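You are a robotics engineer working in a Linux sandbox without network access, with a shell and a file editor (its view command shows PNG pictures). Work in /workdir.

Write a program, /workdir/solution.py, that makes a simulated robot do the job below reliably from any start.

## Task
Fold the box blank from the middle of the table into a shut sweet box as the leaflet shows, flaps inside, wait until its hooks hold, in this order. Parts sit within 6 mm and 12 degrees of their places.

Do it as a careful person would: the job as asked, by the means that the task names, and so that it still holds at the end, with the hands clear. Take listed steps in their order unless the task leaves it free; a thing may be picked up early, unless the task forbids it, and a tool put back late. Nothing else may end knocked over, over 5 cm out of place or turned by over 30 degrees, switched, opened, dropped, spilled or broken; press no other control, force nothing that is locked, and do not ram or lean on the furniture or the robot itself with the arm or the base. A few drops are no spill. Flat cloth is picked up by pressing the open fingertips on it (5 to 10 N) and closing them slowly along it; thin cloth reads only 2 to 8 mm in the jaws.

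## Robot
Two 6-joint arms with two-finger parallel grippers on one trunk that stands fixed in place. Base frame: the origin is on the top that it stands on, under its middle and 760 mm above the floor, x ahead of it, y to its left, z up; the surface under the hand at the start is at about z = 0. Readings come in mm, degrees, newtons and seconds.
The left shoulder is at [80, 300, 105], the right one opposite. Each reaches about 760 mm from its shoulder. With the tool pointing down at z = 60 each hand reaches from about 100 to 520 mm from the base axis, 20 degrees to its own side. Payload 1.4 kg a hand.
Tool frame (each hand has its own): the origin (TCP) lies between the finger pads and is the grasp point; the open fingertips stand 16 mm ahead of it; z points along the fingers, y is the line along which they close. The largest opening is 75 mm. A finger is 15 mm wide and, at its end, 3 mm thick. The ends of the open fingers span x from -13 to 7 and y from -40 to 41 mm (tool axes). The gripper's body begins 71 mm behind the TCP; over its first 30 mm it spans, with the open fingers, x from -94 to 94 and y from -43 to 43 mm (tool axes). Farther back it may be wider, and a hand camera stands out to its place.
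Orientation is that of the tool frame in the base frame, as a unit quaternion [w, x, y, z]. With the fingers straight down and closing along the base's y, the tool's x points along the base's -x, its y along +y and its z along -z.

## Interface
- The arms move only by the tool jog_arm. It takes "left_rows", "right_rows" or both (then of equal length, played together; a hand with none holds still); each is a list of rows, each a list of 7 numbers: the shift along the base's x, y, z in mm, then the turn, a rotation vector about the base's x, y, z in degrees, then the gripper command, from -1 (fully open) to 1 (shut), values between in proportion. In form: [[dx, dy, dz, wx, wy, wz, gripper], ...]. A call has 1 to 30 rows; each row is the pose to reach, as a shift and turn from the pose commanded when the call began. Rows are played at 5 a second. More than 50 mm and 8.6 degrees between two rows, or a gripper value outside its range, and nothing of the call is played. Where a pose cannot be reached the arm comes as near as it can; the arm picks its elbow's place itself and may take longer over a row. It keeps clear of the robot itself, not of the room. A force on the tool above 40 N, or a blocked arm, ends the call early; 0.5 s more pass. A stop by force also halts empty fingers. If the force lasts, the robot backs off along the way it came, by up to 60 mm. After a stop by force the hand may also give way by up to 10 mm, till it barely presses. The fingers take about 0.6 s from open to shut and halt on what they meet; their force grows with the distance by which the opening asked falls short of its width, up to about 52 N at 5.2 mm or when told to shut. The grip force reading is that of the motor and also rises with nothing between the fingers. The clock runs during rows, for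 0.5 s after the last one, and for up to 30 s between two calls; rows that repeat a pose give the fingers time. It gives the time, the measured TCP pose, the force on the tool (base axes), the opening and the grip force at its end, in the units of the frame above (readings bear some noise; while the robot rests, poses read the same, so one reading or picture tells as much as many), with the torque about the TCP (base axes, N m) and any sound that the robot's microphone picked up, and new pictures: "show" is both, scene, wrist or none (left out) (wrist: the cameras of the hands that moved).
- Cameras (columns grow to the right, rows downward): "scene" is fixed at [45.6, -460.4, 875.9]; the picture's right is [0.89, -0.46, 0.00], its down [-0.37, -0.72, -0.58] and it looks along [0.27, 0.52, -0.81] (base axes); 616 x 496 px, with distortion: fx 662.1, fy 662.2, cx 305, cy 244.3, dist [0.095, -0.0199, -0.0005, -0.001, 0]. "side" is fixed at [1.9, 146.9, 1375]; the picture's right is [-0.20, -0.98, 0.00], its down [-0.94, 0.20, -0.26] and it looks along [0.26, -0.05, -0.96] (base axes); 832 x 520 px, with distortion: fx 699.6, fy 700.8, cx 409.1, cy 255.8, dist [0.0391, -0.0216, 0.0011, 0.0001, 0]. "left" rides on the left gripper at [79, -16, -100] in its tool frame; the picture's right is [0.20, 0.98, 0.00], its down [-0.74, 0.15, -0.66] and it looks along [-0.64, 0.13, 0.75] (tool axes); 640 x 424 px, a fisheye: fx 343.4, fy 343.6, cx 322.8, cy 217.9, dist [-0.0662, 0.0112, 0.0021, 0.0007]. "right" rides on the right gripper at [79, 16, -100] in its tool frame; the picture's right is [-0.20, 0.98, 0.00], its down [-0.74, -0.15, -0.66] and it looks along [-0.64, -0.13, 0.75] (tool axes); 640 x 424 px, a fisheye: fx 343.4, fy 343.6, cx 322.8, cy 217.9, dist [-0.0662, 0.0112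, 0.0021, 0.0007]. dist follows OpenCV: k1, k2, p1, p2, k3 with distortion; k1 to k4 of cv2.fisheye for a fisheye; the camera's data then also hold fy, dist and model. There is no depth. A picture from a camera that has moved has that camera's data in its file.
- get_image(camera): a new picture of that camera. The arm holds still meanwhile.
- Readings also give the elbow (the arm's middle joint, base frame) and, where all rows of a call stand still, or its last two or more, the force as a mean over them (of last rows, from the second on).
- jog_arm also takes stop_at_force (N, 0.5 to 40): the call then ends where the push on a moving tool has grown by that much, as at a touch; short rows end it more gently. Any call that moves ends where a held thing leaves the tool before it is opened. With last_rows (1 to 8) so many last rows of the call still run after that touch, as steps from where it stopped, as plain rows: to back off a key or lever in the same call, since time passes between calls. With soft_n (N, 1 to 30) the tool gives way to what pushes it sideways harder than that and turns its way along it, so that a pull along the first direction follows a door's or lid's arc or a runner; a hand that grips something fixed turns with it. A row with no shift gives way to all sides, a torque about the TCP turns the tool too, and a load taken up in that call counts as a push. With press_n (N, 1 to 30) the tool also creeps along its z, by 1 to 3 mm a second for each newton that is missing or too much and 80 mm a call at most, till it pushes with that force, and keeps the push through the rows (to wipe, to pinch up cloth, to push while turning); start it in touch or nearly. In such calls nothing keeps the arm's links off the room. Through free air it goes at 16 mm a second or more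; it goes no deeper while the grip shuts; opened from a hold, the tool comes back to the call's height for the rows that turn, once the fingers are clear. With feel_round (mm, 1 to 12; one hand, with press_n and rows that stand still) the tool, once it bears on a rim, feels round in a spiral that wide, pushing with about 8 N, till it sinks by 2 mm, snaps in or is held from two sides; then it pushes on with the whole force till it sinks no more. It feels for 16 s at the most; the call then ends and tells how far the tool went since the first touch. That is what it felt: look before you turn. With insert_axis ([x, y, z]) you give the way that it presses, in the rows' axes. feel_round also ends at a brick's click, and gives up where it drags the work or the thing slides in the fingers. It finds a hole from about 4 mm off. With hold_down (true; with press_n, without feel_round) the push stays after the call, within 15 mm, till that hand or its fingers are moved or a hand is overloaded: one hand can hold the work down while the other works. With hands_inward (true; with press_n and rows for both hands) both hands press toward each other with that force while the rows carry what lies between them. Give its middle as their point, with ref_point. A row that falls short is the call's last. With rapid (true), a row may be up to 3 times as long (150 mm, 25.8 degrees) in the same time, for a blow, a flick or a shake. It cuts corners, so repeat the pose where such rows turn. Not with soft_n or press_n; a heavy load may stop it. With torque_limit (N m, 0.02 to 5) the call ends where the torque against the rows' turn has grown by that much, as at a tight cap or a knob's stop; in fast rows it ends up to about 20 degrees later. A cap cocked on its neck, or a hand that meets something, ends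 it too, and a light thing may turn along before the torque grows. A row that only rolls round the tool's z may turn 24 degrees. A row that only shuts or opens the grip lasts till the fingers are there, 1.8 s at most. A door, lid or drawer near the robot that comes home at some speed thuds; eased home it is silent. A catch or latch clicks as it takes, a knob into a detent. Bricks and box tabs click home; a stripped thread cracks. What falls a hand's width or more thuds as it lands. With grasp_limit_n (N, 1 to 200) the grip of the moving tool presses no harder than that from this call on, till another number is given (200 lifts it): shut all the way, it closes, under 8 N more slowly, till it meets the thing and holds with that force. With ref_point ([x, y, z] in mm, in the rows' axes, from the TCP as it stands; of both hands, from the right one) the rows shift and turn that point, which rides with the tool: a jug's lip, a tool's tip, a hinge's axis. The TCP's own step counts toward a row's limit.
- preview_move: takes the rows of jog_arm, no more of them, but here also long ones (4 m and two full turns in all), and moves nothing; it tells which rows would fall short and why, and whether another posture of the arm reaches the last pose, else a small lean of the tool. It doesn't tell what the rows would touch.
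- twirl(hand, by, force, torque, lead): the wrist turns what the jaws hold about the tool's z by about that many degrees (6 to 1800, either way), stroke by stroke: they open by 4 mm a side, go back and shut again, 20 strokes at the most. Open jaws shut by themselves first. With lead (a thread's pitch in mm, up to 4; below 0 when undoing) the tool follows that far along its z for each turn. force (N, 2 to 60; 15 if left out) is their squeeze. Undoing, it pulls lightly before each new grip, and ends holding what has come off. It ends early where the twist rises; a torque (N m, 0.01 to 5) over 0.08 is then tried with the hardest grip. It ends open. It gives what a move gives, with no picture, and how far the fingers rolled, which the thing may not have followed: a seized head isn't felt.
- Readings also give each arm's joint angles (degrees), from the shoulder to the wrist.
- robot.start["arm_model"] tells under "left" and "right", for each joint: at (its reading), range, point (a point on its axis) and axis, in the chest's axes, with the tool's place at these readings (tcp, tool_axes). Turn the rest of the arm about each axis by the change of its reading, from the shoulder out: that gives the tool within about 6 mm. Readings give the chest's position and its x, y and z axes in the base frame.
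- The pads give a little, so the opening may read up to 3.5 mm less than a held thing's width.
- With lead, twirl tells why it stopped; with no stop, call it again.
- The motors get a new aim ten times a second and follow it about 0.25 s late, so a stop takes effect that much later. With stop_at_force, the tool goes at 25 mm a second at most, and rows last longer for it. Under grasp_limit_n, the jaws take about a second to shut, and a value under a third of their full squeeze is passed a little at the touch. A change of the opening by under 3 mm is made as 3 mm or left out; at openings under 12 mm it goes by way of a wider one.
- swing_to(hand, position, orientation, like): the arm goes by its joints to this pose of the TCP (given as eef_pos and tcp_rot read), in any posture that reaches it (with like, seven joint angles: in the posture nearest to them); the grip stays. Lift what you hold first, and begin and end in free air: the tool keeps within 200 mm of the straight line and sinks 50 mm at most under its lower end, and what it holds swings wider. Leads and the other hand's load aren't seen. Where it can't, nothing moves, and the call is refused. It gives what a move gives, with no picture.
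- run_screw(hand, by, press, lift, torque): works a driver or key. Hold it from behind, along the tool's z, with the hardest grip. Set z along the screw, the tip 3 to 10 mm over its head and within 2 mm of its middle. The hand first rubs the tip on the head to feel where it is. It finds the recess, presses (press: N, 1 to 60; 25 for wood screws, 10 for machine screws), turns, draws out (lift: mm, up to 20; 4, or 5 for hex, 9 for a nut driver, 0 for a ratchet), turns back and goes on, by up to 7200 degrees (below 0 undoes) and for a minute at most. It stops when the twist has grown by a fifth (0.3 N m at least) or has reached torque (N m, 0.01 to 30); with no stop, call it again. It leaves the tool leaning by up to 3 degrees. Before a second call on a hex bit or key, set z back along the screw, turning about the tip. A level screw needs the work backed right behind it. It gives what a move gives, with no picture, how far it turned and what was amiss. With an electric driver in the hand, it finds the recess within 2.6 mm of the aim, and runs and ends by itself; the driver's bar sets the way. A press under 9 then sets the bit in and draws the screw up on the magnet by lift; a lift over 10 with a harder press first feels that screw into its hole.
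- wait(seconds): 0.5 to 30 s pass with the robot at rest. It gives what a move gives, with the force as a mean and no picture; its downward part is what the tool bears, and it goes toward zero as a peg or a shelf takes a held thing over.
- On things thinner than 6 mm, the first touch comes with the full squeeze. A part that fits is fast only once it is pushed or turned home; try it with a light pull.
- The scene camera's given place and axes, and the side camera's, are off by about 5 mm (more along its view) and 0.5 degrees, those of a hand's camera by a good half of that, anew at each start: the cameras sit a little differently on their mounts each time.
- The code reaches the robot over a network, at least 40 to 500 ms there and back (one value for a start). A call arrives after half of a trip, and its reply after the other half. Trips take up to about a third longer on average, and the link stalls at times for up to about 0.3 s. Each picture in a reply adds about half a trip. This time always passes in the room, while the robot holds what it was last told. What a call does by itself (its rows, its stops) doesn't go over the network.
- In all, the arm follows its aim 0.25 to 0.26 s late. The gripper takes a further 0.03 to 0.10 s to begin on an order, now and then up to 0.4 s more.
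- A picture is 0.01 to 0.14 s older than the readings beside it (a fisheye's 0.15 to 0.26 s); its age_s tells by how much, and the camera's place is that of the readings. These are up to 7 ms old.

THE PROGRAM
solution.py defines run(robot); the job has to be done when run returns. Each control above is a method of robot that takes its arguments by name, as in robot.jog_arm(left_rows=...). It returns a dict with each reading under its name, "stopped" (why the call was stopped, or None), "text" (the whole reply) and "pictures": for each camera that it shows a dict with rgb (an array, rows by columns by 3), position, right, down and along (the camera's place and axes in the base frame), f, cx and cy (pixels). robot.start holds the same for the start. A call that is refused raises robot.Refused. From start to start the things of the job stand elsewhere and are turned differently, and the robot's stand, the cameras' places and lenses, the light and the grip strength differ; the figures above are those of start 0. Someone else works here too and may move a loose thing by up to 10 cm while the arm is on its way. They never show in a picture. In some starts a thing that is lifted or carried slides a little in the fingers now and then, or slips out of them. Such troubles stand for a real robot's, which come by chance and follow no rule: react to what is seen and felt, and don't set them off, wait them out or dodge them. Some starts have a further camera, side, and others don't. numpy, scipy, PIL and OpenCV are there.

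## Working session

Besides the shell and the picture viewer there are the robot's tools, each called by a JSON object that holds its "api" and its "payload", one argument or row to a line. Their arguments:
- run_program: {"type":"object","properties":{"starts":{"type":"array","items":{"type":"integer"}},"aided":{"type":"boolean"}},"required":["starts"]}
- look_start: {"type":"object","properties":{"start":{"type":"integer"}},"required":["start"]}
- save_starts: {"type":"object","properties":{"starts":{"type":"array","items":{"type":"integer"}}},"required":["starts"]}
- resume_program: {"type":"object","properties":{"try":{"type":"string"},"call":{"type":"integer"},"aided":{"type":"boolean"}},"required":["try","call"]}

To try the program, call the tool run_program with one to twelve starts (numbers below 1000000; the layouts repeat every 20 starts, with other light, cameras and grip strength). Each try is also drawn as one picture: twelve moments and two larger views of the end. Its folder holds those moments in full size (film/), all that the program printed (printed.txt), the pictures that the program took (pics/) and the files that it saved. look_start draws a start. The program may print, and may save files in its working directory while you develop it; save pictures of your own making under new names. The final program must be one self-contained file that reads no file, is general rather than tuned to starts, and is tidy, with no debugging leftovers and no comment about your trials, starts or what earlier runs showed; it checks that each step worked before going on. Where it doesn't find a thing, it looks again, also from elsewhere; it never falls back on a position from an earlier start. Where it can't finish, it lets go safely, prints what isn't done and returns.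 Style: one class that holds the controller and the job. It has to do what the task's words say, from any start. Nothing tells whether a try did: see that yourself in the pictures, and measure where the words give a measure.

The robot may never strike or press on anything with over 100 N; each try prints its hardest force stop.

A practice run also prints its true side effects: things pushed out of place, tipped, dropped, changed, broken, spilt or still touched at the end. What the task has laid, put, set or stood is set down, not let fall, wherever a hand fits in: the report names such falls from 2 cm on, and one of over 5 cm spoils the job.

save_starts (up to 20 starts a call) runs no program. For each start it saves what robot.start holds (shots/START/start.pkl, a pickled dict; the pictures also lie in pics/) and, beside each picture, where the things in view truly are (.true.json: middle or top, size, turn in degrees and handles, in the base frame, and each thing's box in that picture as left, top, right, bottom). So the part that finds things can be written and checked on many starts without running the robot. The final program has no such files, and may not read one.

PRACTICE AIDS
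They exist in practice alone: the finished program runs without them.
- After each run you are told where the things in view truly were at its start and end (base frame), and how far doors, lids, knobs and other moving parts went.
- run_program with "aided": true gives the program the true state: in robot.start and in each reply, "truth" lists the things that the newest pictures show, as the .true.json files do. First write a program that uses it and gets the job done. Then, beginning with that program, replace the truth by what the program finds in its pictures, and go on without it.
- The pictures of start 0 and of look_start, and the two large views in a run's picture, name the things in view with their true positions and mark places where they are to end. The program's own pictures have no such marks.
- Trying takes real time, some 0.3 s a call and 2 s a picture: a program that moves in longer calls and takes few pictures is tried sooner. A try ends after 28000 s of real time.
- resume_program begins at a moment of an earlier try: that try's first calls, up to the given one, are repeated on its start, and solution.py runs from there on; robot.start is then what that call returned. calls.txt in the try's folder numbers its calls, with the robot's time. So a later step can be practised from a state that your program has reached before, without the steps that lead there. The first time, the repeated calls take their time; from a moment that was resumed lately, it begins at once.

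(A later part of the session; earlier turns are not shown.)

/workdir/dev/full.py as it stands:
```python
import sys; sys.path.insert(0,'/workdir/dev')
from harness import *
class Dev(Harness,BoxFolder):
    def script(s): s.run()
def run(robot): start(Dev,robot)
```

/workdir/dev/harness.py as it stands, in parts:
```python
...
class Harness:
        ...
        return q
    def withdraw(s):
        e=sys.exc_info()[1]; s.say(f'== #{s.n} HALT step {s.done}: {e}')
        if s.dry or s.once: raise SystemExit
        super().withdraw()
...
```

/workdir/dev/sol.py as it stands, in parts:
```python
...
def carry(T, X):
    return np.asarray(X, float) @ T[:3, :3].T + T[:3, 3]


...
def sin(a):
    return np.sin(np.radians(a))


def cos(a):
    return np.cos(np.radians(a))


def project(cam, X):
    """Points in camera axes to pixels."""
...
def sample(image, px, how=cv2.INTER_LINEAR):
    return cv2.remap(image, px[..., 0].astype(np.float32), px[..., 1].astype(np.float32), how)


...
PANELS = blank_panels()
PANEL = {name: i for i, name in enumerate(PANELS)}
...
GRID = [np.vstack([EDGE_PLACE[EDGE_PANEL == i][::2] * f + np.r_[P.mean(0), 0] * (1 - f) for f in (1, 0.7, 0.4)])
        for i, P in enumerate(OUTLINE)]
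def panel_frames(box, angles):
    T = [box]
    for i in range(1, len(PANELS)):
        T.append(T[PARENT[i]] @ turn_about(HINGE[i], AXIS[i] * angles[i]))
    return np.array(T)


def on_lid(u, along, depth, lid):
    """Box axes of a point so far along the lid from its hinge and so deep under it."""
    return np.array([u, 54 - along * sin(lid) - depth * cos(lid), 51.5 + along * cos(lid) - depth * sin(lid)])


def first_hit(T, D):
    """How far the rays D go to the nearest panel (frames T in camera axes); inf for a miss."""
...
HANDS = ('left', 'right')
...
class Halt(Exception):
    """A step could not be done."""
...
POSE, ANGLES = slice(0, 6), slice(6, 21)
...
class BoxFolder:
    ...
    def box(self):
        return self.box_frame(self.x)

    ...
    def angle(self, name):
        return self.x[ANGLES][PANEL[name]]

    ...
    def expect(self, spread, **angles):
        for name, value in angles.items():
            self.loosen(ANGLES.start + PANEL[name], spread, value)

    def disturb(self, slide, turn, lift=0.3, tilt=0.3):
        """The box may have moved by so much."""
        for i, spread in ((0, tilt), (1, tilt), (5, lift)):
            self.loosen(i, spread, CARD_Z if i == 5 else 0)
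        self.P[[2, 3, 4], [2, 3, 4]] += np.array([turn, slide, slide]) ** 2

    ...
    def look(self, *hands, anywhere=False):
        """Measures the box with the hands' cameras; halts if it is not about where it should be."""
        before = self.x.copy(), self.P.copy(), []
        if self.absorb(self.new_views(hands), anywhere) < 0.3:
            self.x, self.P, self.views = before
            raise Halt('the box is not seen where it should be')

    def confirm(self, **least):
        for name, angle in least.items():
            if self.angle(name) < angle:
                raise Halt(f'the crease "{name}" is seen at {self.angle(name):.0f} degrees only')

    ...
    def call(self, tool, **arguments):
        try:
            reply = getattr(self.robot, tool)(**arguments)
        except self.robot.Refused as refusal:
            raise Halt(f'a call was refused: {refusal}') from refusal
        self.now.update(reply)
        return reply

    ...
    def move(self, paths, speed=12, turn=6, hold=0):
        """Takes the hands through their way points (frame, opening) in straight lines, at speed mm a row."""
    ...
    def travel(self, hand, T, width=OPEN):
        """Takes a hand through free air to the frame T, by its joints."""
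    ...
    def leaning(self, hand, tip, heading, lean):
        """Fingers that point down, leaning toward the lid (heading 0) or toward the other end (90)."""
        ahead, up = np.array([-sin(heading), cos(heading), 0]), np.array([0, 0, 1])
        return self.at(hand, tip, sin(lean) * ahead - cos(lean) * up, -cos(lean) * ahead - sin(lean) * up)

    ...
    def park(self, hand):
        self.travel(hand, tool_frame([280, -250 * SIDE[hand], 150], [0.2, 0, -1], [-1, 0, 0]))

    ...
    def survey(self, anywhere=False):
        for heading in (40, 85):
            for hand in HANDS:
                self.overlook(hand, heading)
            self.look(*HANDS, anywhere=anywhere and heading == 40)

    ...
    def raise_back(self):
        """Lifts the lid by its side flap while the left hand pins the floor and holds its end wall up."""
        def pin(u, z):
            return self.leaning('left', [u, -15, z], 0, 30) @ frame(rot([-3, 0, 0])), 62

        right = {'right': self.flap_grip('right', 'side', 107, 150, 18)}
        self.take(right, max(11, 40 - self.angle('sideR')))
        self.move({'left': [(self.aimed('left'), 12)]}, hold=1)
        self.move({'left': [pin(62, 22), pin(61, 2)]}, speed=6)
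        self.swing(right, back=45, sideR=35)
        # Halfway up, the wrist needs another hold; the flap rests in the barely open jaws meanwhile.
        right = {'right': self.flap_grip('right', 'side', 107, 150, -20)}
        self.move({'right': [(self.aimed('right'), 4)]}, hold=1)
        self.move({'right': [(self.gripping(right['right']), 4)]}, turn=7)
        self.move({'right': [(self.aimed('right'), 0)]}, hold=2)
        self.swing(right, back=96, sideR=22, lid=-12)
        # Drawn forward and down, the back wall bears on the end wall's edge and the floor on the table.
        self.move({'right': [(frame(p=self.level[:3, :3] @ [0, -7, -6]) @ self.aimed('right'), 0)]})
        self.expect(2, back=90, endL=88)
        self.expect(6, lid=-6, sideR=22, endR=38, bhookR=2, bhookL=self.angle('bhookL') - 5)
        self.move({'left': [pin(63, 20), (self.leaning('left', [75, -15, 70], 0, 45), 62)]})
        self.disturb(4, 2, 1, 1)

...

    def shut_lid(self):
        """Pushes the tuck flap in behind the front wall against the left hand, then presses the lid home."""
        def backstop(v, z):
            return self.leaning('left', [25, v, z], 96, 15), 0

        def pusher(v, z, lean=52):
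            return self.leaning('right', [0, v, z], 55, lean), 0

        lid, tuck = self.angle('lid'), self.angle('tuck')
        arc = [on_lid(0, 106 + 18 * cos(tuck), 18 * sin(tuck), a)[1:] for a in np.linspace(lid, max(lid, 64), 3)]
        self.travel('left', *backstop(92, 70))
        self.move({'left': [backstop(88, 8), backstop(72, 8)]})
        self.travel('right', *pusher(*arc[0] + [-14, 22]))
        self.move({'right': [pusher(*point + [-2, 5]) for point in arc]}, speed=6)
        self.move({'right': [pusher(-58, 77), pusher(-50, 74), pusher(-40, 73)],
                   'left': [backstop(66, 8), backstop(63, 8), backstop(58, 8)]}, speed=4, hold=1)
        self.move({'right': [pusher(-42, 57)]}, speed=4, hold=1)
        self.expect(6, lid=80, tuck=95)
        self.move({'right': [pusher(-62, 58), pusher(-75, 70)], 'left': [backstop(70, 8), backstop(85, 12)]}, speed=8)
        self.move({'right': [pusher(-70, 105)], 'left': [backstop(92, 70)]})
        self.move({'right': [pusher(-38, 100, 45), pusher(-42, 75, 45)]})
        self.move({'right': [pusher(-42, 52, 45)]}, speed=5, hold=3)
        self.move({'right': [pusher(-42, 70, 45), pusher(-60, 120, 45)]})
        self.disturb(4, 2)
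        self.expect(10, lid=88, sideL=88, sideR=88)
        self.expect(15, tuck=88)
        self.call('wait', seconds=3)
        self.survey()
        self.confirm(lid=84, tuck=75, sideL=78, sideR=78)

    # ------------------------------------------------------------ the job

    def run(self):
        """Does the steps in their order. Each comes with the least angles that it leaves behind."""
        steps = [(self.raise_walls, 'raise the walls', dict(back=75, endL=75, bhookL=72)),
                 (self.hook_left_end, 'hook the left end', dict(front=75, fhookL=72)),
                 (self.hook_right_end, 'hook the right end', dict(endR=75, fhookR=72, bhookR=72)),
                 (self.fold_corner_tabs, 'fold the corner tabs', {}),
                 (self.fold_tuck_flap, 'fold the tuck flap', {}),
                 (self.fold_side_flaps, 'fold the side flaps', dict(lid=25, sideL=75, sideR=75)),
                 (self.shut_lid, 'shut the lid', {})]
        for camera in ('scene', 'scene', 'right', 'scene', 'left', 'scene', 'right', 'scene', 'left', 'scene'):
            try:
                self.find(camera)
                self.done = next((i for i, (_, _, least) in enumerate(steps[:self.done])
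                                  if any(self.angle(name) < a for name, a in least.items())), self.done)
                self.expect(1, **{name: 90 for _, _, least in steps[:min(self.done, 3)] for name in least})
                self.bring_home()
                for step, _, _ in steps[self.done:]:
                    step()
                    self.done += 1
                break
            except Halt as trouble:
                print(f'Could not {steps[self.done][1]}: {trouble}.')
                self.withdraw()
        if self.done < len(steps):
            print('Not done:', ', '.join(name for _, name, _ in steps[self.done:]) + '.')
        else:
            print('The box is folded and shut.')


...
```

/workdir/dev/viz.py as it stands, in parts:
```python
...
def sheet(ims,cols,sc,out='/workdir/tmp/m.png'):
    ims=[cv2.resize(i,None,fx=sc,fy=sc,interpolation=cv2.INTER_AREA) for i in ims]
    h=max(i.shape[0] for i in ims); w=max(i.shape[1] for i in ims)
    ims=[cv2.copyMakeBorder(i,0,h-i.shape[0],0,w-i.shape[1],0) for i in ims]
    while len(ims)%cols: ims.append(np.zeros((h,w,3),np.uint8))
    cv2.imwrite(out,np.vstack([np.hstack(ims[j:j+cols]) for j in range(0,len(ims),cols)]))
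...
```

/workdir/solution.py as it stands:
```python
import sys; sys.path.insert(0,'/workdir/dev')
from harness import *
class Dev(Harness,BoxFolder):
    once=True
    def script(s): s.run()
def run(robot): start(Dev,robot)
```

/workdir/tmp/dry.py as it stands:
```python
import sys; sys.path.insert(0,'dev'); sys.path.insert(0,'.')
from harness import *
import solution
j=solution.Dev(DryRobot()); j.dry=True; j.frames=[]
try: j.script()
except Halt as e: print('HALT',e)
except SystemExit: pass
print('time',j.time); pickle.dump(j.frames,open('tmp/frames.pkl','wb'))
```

```bash
cd /workdir; cp dev/sol.py dev/sol_v1.py; python - <<'E'
s=open('dev/sol.py').read()
a=s.index("    def shut_lid(self):"); b=s.index("    # ------------------------------------------------------------ the job")
new='''    def pusher(self, v, z, lean=52):
        return self.leaning('right', [0, v, z], 55, lean), 0

    def tuck_in(self):
        """Pushes the tuck flap in behind the front wall, while the left hand keeps the box from sliding."""
        def backstop(v, z):
            return self.leaning('left', [25, v, z], 96, 15), 0

        lid, tuck, pusher = self.angle('lid'), self.angle('tuck'), self.pusher
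        arc = [on_lid(0, 106 + 18 * cos(tuck), 18 * sin(tuck), a)[1:] for a in np.linspace(lid, max(lid, 62), 3)]
        self.travel('left', *backstop(92, 70))
        self.move({'left': [backstop(88, 8), backstop(72, 8)]})
        self.travel('right', *pusher(*arc[0] + [-14, 22]))
        self.move({'right': [pusher(*point + [-2, 5]) for point in arc]}, speed=6)
        self.move({'right': [pusher(-56, 83), pusher(-48, 80), pusher(-38, 79)],
                   'left': [backstop(66, 8), backstop(63, 8), backstop(58, 8)]}, speed=4, hold=1)
        self.move({'right': [pusher(-42, 56)]}, speed=4, hold=1)
        self.move({'right': [pusher(-62, 58), pusher(-75, 70)], 'left': [backstop(70, 8), backstop(85, 12)]}, speed=8)
        self.move({'right': [pusher(-90, 115, 45)], 'left': [backstop(92, 70)]})
        self.disturb(4, 2)
        self.expect(8, lid=78)
        self.expect(1, tuck=94, sideL=88, sideR=88)
        self.park('left')
        self.look('right')
        self.confirm(lid=72)

    def sticks_out(self, flap):
        """Whether the last views show card where this flap would stand if it lay outside the box."""
        angles, seen = np.where(np.arange(len(PANELS)) == PANEL[flap], 45, self.x[ANGLES]), []
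        for view in self.views:
            X = carry(panel_frames(view['panels'][0], angles)[PANEL[flap]], GRID[PANEL[flap]])
            px = project(view['cam'], X)[:, None]
            clear = np.isinf(first_hit(view['panels'], X)) & (sample(view['free'], px, cv2.INTER_NEAREST)[:, 0] > 0)
            seen += list(sample(view['card'], px)[clear, 0] > 0.5)
        return sum(seen) > 0.6 * len(seen) + 10

    def shut_lid(self):
        """Presses the lid home, waits with the hands off and sees that everything holds."""
        self.travel('right', *self.pusher(-42, 105, 45))
        self.move({'right': [self.pusher(-42, z, 45) for z in (80, 51)]}, speed=6, hold=3)
        self.move({'right': [self.pusher(-42, 70, 45), self.pusher(-60, 120, 45)]})
        self.disturb(4, 2)
        self.expect(10, lid=88)
        self.expect(1, tuck=87, sideL=88, sideR=88)
        self.expect(5, front=89, endL=90, endR=90)
        self.call('wait', seconds=5)
        self.survey()
        self.confirm(lid=86, front=80, endL=80, endR=80)
        if any(map(self.sticks_out, ('tuck', 'sideL', 'sideR'))):
            raise Halt('a flap lies outside the box')
        for hand in HANDS:
            self.park(hand)
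        self.call('wait', seconds=3)

'''
s=s[:a]+new+s[b:]
s=s.replace("""                 (self.shut_lid, 'shut the lid', {})]""","""                 (self.tuck_in, 'tuck the lid in', dict(lid=72)),
                 (self.shut_lid, 'shut the lid', {})]""")
s=s.replace("""(self.leaning('left', [75, -15, 70], 0, 45), 62)]})
        self.disturb(4, 2, 1, 1)""","""(self.leaning('left', [75, -15, 70], 0, 45), 62)]})
        self.disturb(7, 3, 1, 1)""")
open('dev/sol.py','w').write(s)
h=open('dev/harness.py').read()
h=h.replace("    def withdraw(s):","""    def sticks_out(s,f):
        if s.dry: return False
        return super().sticks_out(f)
    def withdraw(s):""")
open('dev/harness.py','w').write(h)
E
cp dev/full.py solution.py; python tmp/dry.py | tail -22 | cut -c1-200
```

```text
88 fold_side_flaps:1058 lr rows 18 margin 7 r.f/sideR=-1 l.f/sideL=-1 r.f/cornerR=0 l.f/cornerL=0
89 fold_side_flaps:1060 lr rows 8 margin 6 
90 tuck_in:1077/travel:706 l rows 10 margin 22 
91 tuck_in:1078 l rows 8 margin 24 l.rack/lid=4 l.rack/back=5 l.f/lid=5 l.f/back=5 l.f/table=6
92 tuck_in:1079/travel:706 r rows 16 margin 18 l.rack/lid=4 l.rack/back=5 l.f/lid=5 l.f/back=5 l.f/table=6
93 tuck_in:1080 r rows 10 margin 34 r.f/tuck=-1 l.rack/lid=4 l.rack/back=5 l.f/lid=5 l.f/back=5 l.f/table=6
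94 tuck_in:1081 rl rows 11 margin 30 r.rack/tuck=-7 l.f/back=-5 l.f/lid=-5 r.f/tuck=-4 l.rack/lid=-3 r.rack/cornerR=0 l.rack/back=3
95 tuck_in:1083 r rows 6 margin 26 r.rack/tuck=-14 r.rack/cornerR=-6 l.f/back=-5 l.f/lid=-5 r.f/tuck=-5 l.rack/lid=-3 l.rack/back=3
96 tuck_in:1084 rl rows 6 margin 25 r.rack/tuck=-10 l.f/back=-4 l.f/lid=-4 r.f/tuck=-2 l.rack/lid=-1 r.rack/cornerR=0 r.f/front=1
97 tuck_in:1085 rl rows 5 margin 22 
98 park:783/travel:706 l rows 12 margin 12 
99 shut_lid:1105/travel:706 r rows 2 margin 43 
100 shut_lid:1106 r rows 10 margin 33 r.f/tuck=-3 r.f/lid=-2 r.f/front=2 r.rack/tuck=6 r.rack/lid=7
101 shut_lid:1107 r rows 7 margin 35 r.f/tuck=-2 r.f/lid=-2 r.f/front=7
102 overlook:804/travel:706 l rows 6 margin 13 
103 overlook:804/travel:706 r rows 5 margin 7 
104 overlook:804/travel:706 l rows 6 margin 6 
105 overlook:804/travel:706 r rows 6 margin 5 
106 park:783/travel:706 l rows 11 margin 6 
107 park:783/travel:706 r rows 11 margin 6 
The box is folded and shut.
time 320.00000000000057
```

```bash
cd /workdir; cp dev/sol.py solution.py
```

```text
(no output)
```

{"api": "run_program", "payload": {
  "starts": [22,27,33,45]
}}

```text
start 22: the program ran to its end; ended at 390 s after 213 calls; force stops 0; side effects: none; picture: runs/038_start22/film.png
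truly, at the start (base frame, mm): box blank middle [340.0, -10.0, 1.0], turned -81.0 degrees; far lid corner tab middle [409.0, 224.0, 14.0], turned to 16.0 degrees (shut 90.0, open 0.0); far front hook tab middle [476.0, 342.0, 26.0], turned to 20.0 degrees (shut 90.0, open 0.0); far front hook tab middle [405.0, 400.0, 12.0], turned to -0.0 degrees (shut 90.0, open 0.0); front wall middle [392.0, 408.0, 20.0], turned to 13.0 degrees (shut 90.0, open 0.0); near lid corner tab middle [384.0, 395.0, 2.0], turned to 0.0 degrees (shut 90.0, open 0.0); near lid corner tab middle [393.0, 399.0, 3.0], turned to 0.0 degrees (shut 90.0, open 0.0); mobile phone middle [361.0, -378.0, 5.0], turned -93.0 degrees; near lid corner tab middle [350.0, 392.0, 1.0], turned to 0.0 degrees (shut 90.0, open 0.0); near lid corner tab middle [387.0, 410.0, 4.0], turned to 0.0 degrees (shut 90.0, open 0.0); tuck flap middle [306.0, 210.0, 9.0], turned to 34.0 degrees (shut 90.0, open 0.0); far lid side flap middle [417.0, 161.0, 11.0], turned to 33.9 degrees (shut 90.0, open 0.0); far end wall middle [528.0, 396.0, 25.0], turned to 22.0 degrees (shut 90.0, open 0.0); front wall middle [372.0, 462.0, 14.0], turned to -0.0 degrees (shut 90.0, open 0.0); box blank middle [442.0, 468.0, 16.0], turned -130.0 degrees; lid middle [316.0, 145.0, 1.0], turned to 1.0 degrees (shut 90.0, open 0.0)
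truly, at the end (base frame, mm): box blank middle [289.0, -15.0, 1.0], turned 177.0 degrees; far lid side flap middle [286.0, -102.0, 30.0], turned to 88.6 degrees (shut 90.0, open 0.0); far end wall middle [285.0, -104.0, 25.0], turned to 89.7 degrees (shut 90.0, open 0.0); far back hook tab middle [321.0, -107.0, 23.0], turned to 88.7 degrees (shut 90.0, open 0.0); far front hook tab middle [248.0, -104.0, 24.0], turned to 88.8 degrees (shut 90.0, open 0.0); far lid corner tab middle [251.0, -99.0, 28.0], turned to 89.0 degrees (shut 90.0, open 0.0); mobile phone middle [361.0, -378.0, 5.0], turned -93.0 degrees; near lid side flap middle [294.0, 73.0, 30.0], turned to 88.6 degrees (shut 90.0, open 0.0); near end wall middle [293.0, 74.0, 25.0], turned to 89.6 degrees (shut 90.0, open 0.0); near front hook tab middle [257.0, 78.0, 24.0], turned to 88.7 degrees (shut 90.0, open 0.0); near lid corner tab middle [259.0, 73.0, 28.0], turned to 89.0 degrees (shut 90.0, open 0.0); near back hook tab middle [330.0, 74.0, 23.0], turned to 88.5 degrees (shut 90.0, open 0.0); near lid corner tab middle [350.0, 392.0, 1.0], turned to 0.0 degrees (shut 90.0, open 0.0); charging plug middle [158.0, -387.0, 4.0], turned -154.0 degrees; front wall middle [392.0, 408.0, 20.0], turned to 13.0 degrees (shut 90.0, open 0.0); near lid corner tab middle [384.0, 395.0, 2.0], turned to 0.0 degrees (shut 90.0, open 0.0)
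truly, parts that move: far lid corner tab turns from 90 (shut) to 0 (open) degrees: 16 at the start, 15.1 to 115.8 on the way, 89 at the end; far front hook tab turns from 90 (shut) to 0 (open) degrees: 20 at the start, 20 to 20 on the way, 20 at the end; far front hook tab turns from 90 (shut) to 0 (open) degrees: -0 at the start, -0 to -0 on the way, -0 at the end; front wall turns from 90 (shut) to 0 (open) degrees: 13 at the start, 13 to 13 on the way, 13 at the end; near lid corner tab turns from 90 (shut) to 0 (open) degrees: 0 at the start, 0 to 0 on the way, 0 at the end; near lid corner tab turns from 90 (shut) to 0 (open) degrees: 0 at the start, 0 to 0 on the way, 0 at the end; near lid corner tab turns from 90 (shut) to 0 (open) degrees: 0 at the start, 0 to 0 on the way, 0 at the end; near lid corner tab turns from 90 (shut) to 0 (open) degrees: 0 at the start, 0 to 0 on the way, 0 at the end
The box is folded and shut.

start 27: the program ran to its end; ended at 395 s after 213 calls; force stops 0; side effects: none; picture: runs/038_start27/film.png
truly, at the start (base frame, mm): box blank middle [290.0, -10.0, 1.0], turned -81.0 degrees; far front hook tab middle [426.0, 342.0, 26.0], turned to 20.0 degrees (shut 90.0, open 0.0); far lid corner tab middle [359.0, 224.0, 14.0], turned to 16.0 degrees (shut 90.0, open 0.0); far end wall middle [478.0, 396.0, 25.0], turned to 22.0 degrees (shut 90.0, open 0.0); front wall middle [342.0, 408.0, 20.0], turned to 13.0 degrees (shut 90.0, open 0.0); near lid corner tab middle [343.0, 399.0, 3.0], turned to 0.0 degrees (shut 90.0, open 0.0); mobile phone middle [311.0, -378.0, 5.0], turned -93.0 degrees; near lid corner tab middle [334.0, 395.0, 2.0], turned to 0.0 degrees (shut 90.0, open 0.0); near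 lid corner tab middle [337.0, 410.0, 4.0], turned to 0.0 degrees (shut 90.0, open 0.0); far lid side flap middle [367.0, 161.0, 11.0], turned to 33.9 degrees (shut 90.0, open 0.0); near lid corner tab middle [300.0, 392.0, 1.0], turned to 0.0 degrees (shut 90.0, open 0.0); box blank middle [392.0, 468.0, 16.0], turned -130.0 degrees; tuck flap middle [256.0, 210.0, 9.0], turned to 34.0 degrees (shut 90.0, open 0.0); near lid side flap middle [603.0, -261.0, 139.0], turned to 88.7 degrees (shut 90.0, open 0.0); front wall middle [322.0, 462.0, 14.0], turned to -0.0 degrees (shut 90.0, open 0.0); far lid side flap middle [616.0, -240.0, 84.0], turned to 88.7 degrees (shut 90.0, open 0.0)
truly, at the end (base frame, mm): box blank middle [281.0, -11.0, 1.0], turned 178.0 degrees; far lid side flap middle [278.0, -98.0, 31.0], turned to 88.6 degrees (shut 90.0, open 0.0); far end wall middle [277.0, -100.0, 25.0], turned to 89.7 degrees (shut 90.0, open 0.0); far lid corner tab middle [243.0, -95.0, 30.0], turned to 89.0 degrees (shut 90.0, open 0.0); far back hook tab middle [313.0, -103.0, 23.0], turned to 88.7 degrees (shut 90.0, open 0.0); far front hook tab middle [240.0, -100.0, 24.0], turned to 88.8 degrees (shut 90.0, open 0.0); mobile phone middle [311.0, -378.0, 5.0], turned -93.0 degrees; near lid corner tab middle [300.0, 392.0, 1.0], turned to 0.0 degrees (shut 90.0, open 0.0); near lid side flap middle [285.0, 77.0, 31.0], turned to 88.6 degrees (shut 90.0, open 0.0); near front hook tab middle [248.0, 82.0, 24.0], turned to 88.7 degrees (shut 90.0, open 0.0); near lid corner tab middle [250.0, 76.0, 30.0], turned to 89.0 degrees (shut 90.0, open 0.0); near end wall middle [284.0, 78.0, 25.0], turned to 89.6 degrees (shut 90.0, open 0.0); front wall middle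 [342.0, 408.0, 20.0], turned to 13.0 degrees (shut 90.0, open 0.0); near back hook tab middle [321.0, 79.0, 23.0], turned to 88.5 degrees (shut 90.0, open 0.0); far front hook tab middle [426.0, 342.0, 26.0], turned to 20.0 degrees (shut 90.0, open 0.0); lid middle [282.0, -11.0, 49.0], turned to 92.0 degrees (shut 90.0, open 0.0)
truly, parts that move: far front hook tab turns from 90 (shut) to 0 (open) degrees: 20 at the start, 0.9 to 90.6 on the way, 88.8 at the end; far lid corner tab turns from 90 (shut) to 0 (open) degrees: 16 at the start, 15.1 to 115.7 on the way, 89 at the end; far end wall turns from 90 (shut) to 0 (open) degrees: 22 at the start, 22 to 90.2 on the way, 89.7 at the end; front wall turns from 90 (shut) to 0 (open) degrees: 13 at the start, 13 to 13 on the way, 13 at the end; near lid corner tab turns from 90 (shut) to 0 (open) degrees: 0 at the start, 0 to 0 on the way, 0 at the end; near lid corner tab turns from 90 (shut) to 0 (open) degrees: 0 at the start, 0 to 0 on the way, 0 at the end; near lid corner tab turns from 90 (shut) to 0 (open) degrees: 0 at the start, 0 to 0 on the way, 0 at the end; far lid side flap turns from 90 (shut) to 0 (open) degrees: 33.9 at the start, 33.9 to 33.9 on the way, 33.9 at the end
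The box is folded and shut.

start 33: the program ran to its end; ended at 505 s after 244 calls; force stops 0; side effects: none; picture: runs/038_start33/film.png
truly, at the start (base frame, mm): box blank middle [290.0, -110.0, 1.0], turned -81.0 degrees; far front hook tab middle [426.0, 242.0, 26.0], turned to 20.0 degrees (shut 90.0, open 0.0); front wall middle [342.0, 308.0, 20.0], turned to 13.0 degrees (shut 90.0, open 0.0); far end wall middle [478.0, 296.0, 25.0], turned to 22.0 degrees (shut 90.0, open 0.0); box blank middle [392.0, 368.0, 16.0], turned -130.0 degrees; near lid corner tab middle [343.0, 299.0, 3.0], turned to 0.0 degrees (shut 90.0, open 0.0); near lid corner tab middle [334.0, 295.0, 2.0], turned to 0.0 degrees (shut 90.0, open 0.0); front wall middle [322.0, 362.0, 14.0], turned to -0.0 degrees (shut 90.0, open 0.0); near lid corner tab middle [300.0, 292.0, 1.0], turned to 0.0 degrees (shut 90.0, open 0.0); box blank middle [377.0, 419.0, 15.0], turned -134.0 degrees; far back hook tab middle [523.0, 358.0, 23.0], turned to 22.0 degrees (shut 90.0, open 0.0); far front hook tab middle [406.0, -159.0, 20.0], turned to 10.0 degrees (shut 90.0, open 0.0); back wall middle [443.0, 428.0, 17.0], turned to -0.7 degrees (shut 90.0, open 0.0); far lid side flap middle [558.0, -211.0, 137.0], turned to 88.7 degrees (shut 90.0, open 0.0); front wall middle [283.0, 381.0, 12.0], turned to -0.1 degrees (shut 90.0, open 0.0); near front hook tab middle [264.0, 378.0, 30.0], turned to 36.0 degrees (shut 90.0, open 0.0)
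truly, at the end (base frame, mm): box blank middle [280.0, -12.0, 1.0], turned 175.0 degrees; front wall middle [342.0, 308.0, 20.0], turned to 13.0 degrees (shut 90.0, open 0.0); near lid corner tab middle [300.0, 292.0, 1.0], turned to 0.0 degrees (shut 90.0, open 0.0); near lid corner tab middle [334.0, 295.0, 2.0], turned to 0.0 degrees (shut 90.0, open 0.0); near lid corner tab middle [343.0, 299.0, 3.0], turned to 0.0 degrees (shut 90.0, open 0.0); near front hook tab middle [264.0, 378.0, 30.0], turned to 36.0 degrees (shut 90.0, open 0.0); far lid side flap middle [274.0, -99.0, 30.0], turned to 88.6 degrees (shut 90.0, open 0.0); front wall middle [283.0, 381.0, 12.0], turned to -0.1 degrees (shut 90.0, open 0.0); far front hook tab middle [426.0, 242.0, 26.0], turned to 20.0 degrees (shut 90.0, open 0.0); far end wall middle [273.0, -101.0, 25.0], turned to 89.7 degrees (shut 90.0, open 0.0); far back hook tab middle [309.0, -105.0, 23.0], turned to 88.8 degrees (shut 90.0, open 0.0); tuck flap middle [271.0, 378.0, 2.0], turned to 0.0 degrees (shut 90.0, open 0.0); far lid corner tab middle [239.0, -95.0, 28.0], turned to 89.0 degrees (shut 90.0, open 0.0); far front hook tab middle [236.0, -99.0, 24.0], turned to 88.9 degrees (shut 90.0, open 0.0); tuck flap middle [252.0, 384.0, 1.0], turned to 0.0 degrees (shut 90.0, open 0.0); near lid side flap middle [289.0, 75.0, 30.0], turned to 88.6 degrees (shut 90.0, open 0.0)
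truly, parts that move: far front hook tab turns from 90 (shut) to 0 (open) degrees: 20 at the start, 20 to 20 on the way, 20 at the end; front wall turns from 90 (shut) to 0 (open) degrees: 13 at the start, 13 to 13 on the way, 13 at the end; far end wall turns from 90 (shut) to 0 (open) degrees: 22 at the start, 22 to 90.2 on the way, 89.7 at the end; near lid corner tab turns from 90 (shut) to 0 (open) degrees: 0 at the start, 0 to 0 on the way, 0 at the end; near lid corner tab turns from 90 (shut) to 0 (open) degrees: 0 at the start, 0 to 0 on the way, 0 at the end; front wall turns from 90 (shut) to 0 (open) degrees: -0 at the start, -0 to -0 on the way, -0 at the end; near lid corner tab turns from 90 (shut) to 0 (open) degrees: 0 at the start, 0 to 0 on the way, 0 at the end; far back hook tab turns from 90 (shut) to 0 (open) degrees: 22 at the start, 0.5 to 90.6 on the way, 88.8 at the end
Could not fold the corner tabs: the crease "cornerL" is seen at 40 degrees only.
The box is folded and shut.

start 45: the program ran to its end; ended at 387 s after 213 calls; force stops 0; side effects: none; picture: runs/038_start45/film.png
truly, at the start (base frame, mm): box blank middle [290.0, -10.0, 1.0], turned -81.0 degrees; far front hook tab middle [426.0, 342.0, 26.0], turned to 20.0 degrees (shut 90.0, open 0.0); far lid corner tab middle [359.0, 224.0, 14.0], turned to 16.0 degrees (shut 90.0, open 0.0); far front hook tab middle [355.0, 400.0, 12.0], turned to -0.0 degrees (shut 90.0, open 0.0); far end wall middle [478.0, 396.0, 25.0], turned to 22.0 degrees (shut 90.0, open 0.0); front wall middle [342.0, 408.0, 20.0], turned to 13.0 degrees (shut 90.0, open 0.0); near lid corner tab middle [343.0, 399.0, 3.0], turned to 0.0 degrees (shut 90.0, open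 0.0); near lid corner tab middle [334.0, 395.0, 2.0], turned to 0.0 degrees (shut 90.0, open 0.0); mobile phone middle [311.0, -378.0, 5.0], turned -93.0 degrees; near lid corner tab middle [337.0, 410.0, 4.0], turned to 0.0 degrees (shut 90.0, open 0.0); far lid side flap middle [367.0, 161.0, 11.0], turned to 33.9 degrees (shut 90.0, open 0.0); near lid corner tab middle [300.0, 392.0, 1.0], turned to 0.0 degrees (shut 90.0, open 0.0); box blank middle [392.0, 468.0, 16.0], turned -130.0 degrees; tuck flap middle [256.0, 210.0, 9.0], turned to 34.0 degrees (shut 90.0, open 0.0); near lid side flap middle [603.0, -261.0, 139.0], turned to 88.7 degrees (shut 90.0, open 0.0); front wall middle [322.0, 462.0, 14.0], turned to -0.0 degrees (shut 90.0, open 0.0)
truly, at the end (base frame, mm): box blank middle [284.0, -17.0, 1.0], turned 180.0 degrees; far lid side flap middle [284.0, -104.0, 31.0], turned to 88.6 degrees (shut 90.0, open 0.0); far end wall middle [283.0, -106.0, 25.0], turned to 89.7 degrees (shut 90.0, open 0.0); far lid corner tab middle [250.0, -103.0, 29.0], turned to 89.0 degrees (shut 90.0, open 0.0); far front hook tab middle [247.0, -108.0, 24.0], turned to 88.9 degrees (shut 90.0, open 0.0); mobile phone middle [311.0, -378.0, 5.0], turned -93.0 degrees; far back hook tab middle [320.0, -108.0, 23.0], turned to 88.7 degrees (shut 90.0, open 0.0); near lid side flap middle [285.0, 70.0, 31.0], turned to 88.6 degrees (shut 90.0, open 0.0); near end wall middle [284.0, 72.0, 25.0], turned to 89.6 degrees (shut 90.0, open 0.0); near lid corner tab middle [300.0, 392.0, 1.0], turned to 0.0 degrees (shut 90.0, open 0.0); near front hook tab middle [248.0, 74.0, 24.0], turned to 88.7 degrees (shut 90.0, open 0.0); near lid corner tab middle [250.0, 69.0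, 29.0], turned to 89.0 degrees (shut 90.0, open 0.0); far front hook tab middle [426.0, 342.0, 26.0], turned to 20.0 degrees (shut 90.0, open 0.0); near back hook tab middle [321.0, 74.0, 23.0], turned to 88.5 degrees (shut 90.0, open 0.0); front wall middle [342.0, 408.0, 20.0], turned to 13.0 degrees (shut 90.0, open 0.0); near lid corner tab middle [334.0, 395.0, 2.0], turned to 0.0 degrees (shut 90.0, open 0.0)
truly, parts that move: far front hook tab turns from 90 (shut) to 0 (open) degrees: 20 at the start, 20 to 20 on the way, 20 at the end; far lid corner tab turns from 90 (shut) to 0 (open) degrees: 16 at the start, 15.1 to 116.9 on the way, 89 at the end; far front hook tab turns from 90 (shut) to 0 (open) degrees: -0 at the start, -0 to -0 on the way, -0 at the end; far end wall turns from 90 (shut) to 0 (open) degrees: 22 at the start, 22 to 90.3 on the way, 89.7 at the end; front wall turns from 90 (shut) to 0 (open) degrees: 13 at the start, 13 to 13 on the way, 13 at the end; near lid corner tab turns from 90 (shut) to 0 (open) degrees: 0 at the start, 0 to 0 on the way, 0 at the end; near lid corner tab turns from 90 (shut) to 0 (open) degrees: 0 at the start, 0 to 0 on the way, 0 at the end; near lid corner tab turns from 90 (shut) to 0 (open) degrees: 0 at the start, 0 to 0 on the way, 0 at the end
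The box is folded and shut.
```

```bash
cd /workdir; cp dev/sol.py dev/sol_v2.py; ls runs/038_start33 runs/038_start33/pics | head -80 | tr '\n' ' '; sed -n 145,170p runs/038_start33/calls.txt | cut -c1-150
```

```text
runs/038_start33: calls.txt film film.png pics printed.txt solution.py  runs/038_start33/pics: 000_left.json 000_left.png 000_right.json 000_right.png 000_scene.json 000_scene.png 000_side.json 000_side.png 002_scene.json 002_scene.png 007_left.json 007_left.png 008_right.json 008_right.png 013_left.json 013_left.png 014_right.json 014_right.png 019_right.json 019_right.png 030_right.json 030_right.png 035_right.json 035_right.png 045_right.json 045_right.png 050_left.json 050_left.png 051_right.json 051_right.png 057_left.json 057_left.png 058_right.json 058_right.png 063_left.json 063_left.png 064_right.json 064_right.png 076_right.json 076_right.png 086_right.json 086_right.png 103_left.json 103_left.png 109_left.json 109_left.png 112_left.json 112_left.png 113_right.json 113_right.png 118_right.json 118_right.png 124_left.json 124_left.png 131_left.json 131_left.png 137_left.json 137_left.png 142_left.json 142_left.png 148_right.json 148_right.png 156_right.json 156_right.png 162_right.json 162_right.png 165_right.json 165_right.png 172_right.json 172_right.png 178_right.json 145 299.1 s wait
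146 299.4 s get_image
147 302.4 s jog_arm
148 305.4 s jog_arm
149 308.6 s jog_arm
150 309.9 s wait
151 310.2 s get_image
152 310.7 s get_image
153 313.0 s jog_arm
154 314.8 s jog_arm
155 318.4 s jog_arm
156 322.1 s jog_arm
157 324.9 s jog_arm
158 327.5 s jog_arm
159 328.8 s wait
160 329.1 s get_image
161 329.6 s get_image
162 331.8 s jog_arm
163 334.2 s jog_arm
164 335.8 s jog_arm
165 338.2 s jog_arm
166 340.4 s jog_arm
167 341.7 s wait
168 342.0 s get_image
169 344.6 s jog_arm
170 346.6 s jog_arm
```

View /workdir/runs/038_start33/film.png

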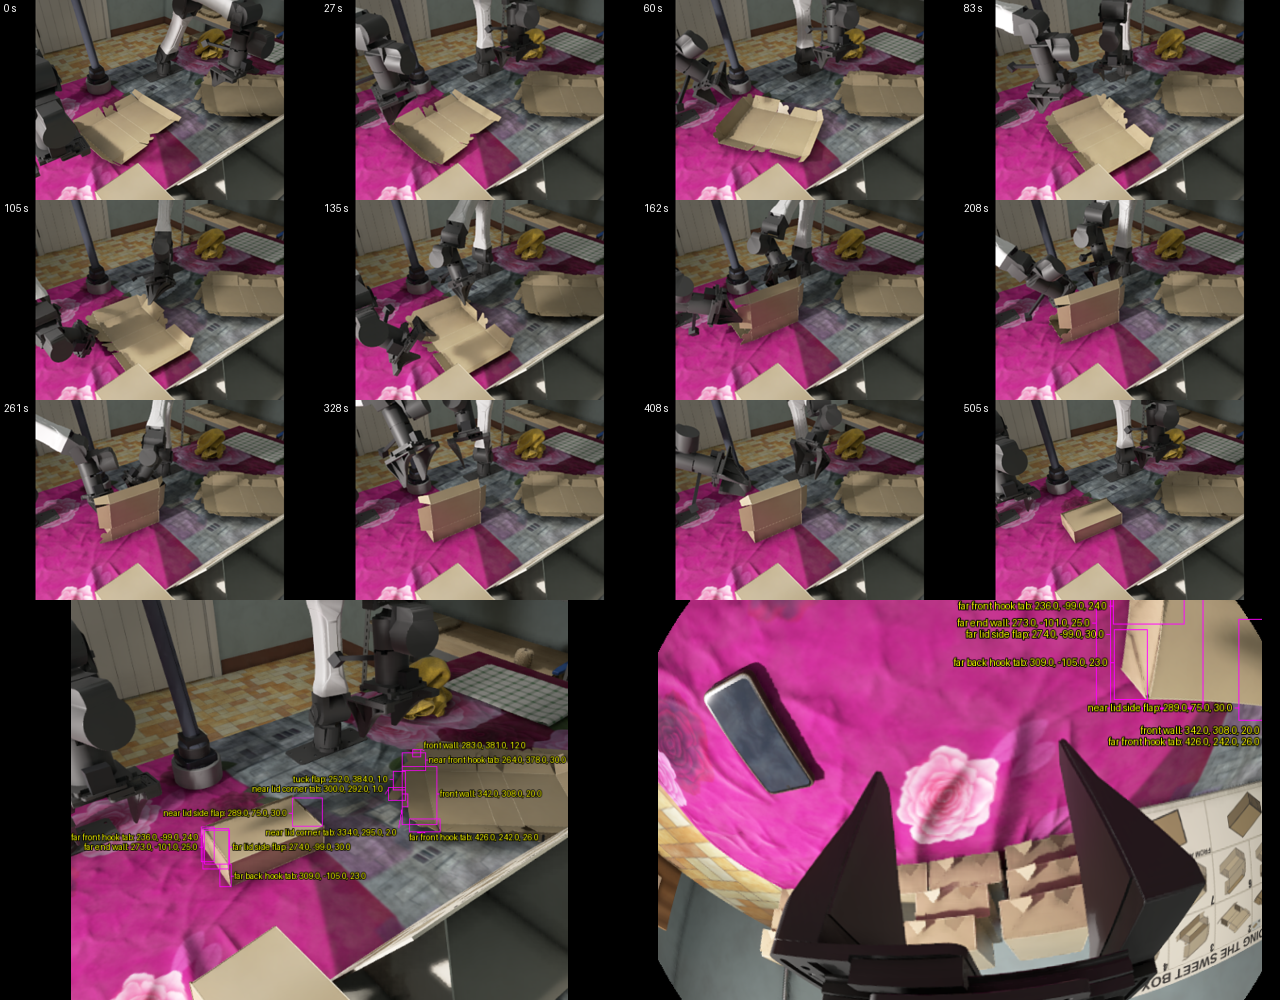

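```bash
cd /workdir; cat > tmp/pp.py <<'E'
import sys; sys.path.insert(0,'/workdir/dev')
from viz import *
run=sys.argv[1]; sub=sys.argv[2]; a,b=int(sys.argv[3]),int(sys.argv[4])
fs=sorted(glob.glob(f'/workdir/runs/{run}/{sub}/*.'+('png' if sub=='pics' else 'jpg')))
fs=fs[a:b] if sub=='pics' else [f for f in fs if a<=int(f.split('/')[-1][:3])<=b]
ims=[]
for f in fs:
    im=cv2.imread(f); cv2.putText(im,f.split('/')[-1],(200,20),0,.7,(0,255,255),2); ims.append(im)
cols=int(sys.argv[5]) if len(sys.argv)>5 else 2
sheet(ims,cols,min(1,2/cols)); print([f.split('/')[-1] for f in fs])
E
ls runs/038_start33/pics/*.png | xargs -n1 basename | cat -n | sed -n 30,50p | tr '\n' ' '; python tmp/pp.py 038_start33 pics 35 39
```

```text
    30	142_left.png     31	148_right.png     32	156_right.png     33	162_right.png     34	165_right.png     35	172_right.png     36	178_right.png     37	183_left.png     38	184_right.png     39	194_left.png     40	195_right.png     41	202_scene.png     42	206_left.png     43	207_right.png     44	211_left.png     45	212_right.png     46	217_left.png     47	218_right.png     48	227_left.png     49	228_right.png     50	232_right.png ['178_right.png', '183_left.png', '184_right.png', '194_left.png']
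```

View /workdir/tmp/m.png

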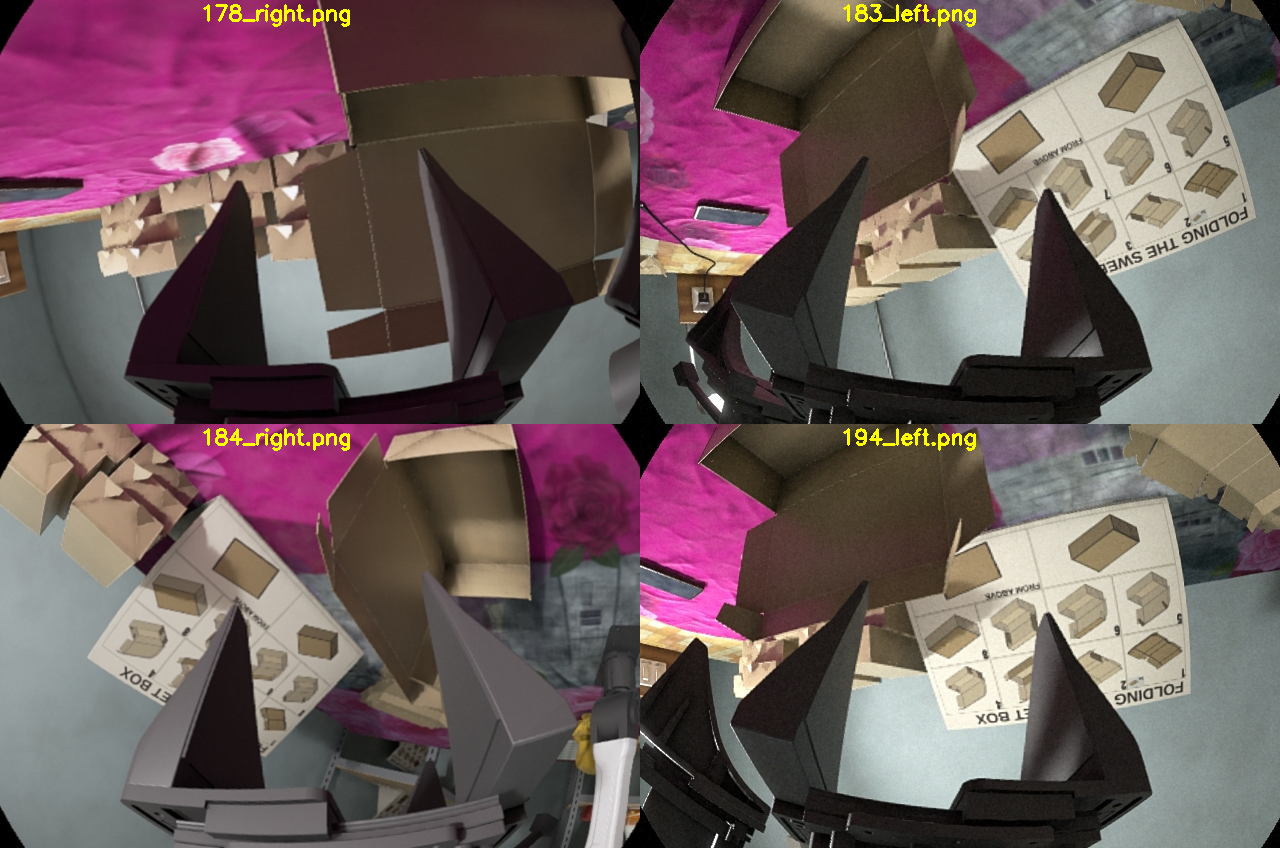

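```bash
cd /workdir; cp dev/full.py solution.py
```

```text
(no output)
```

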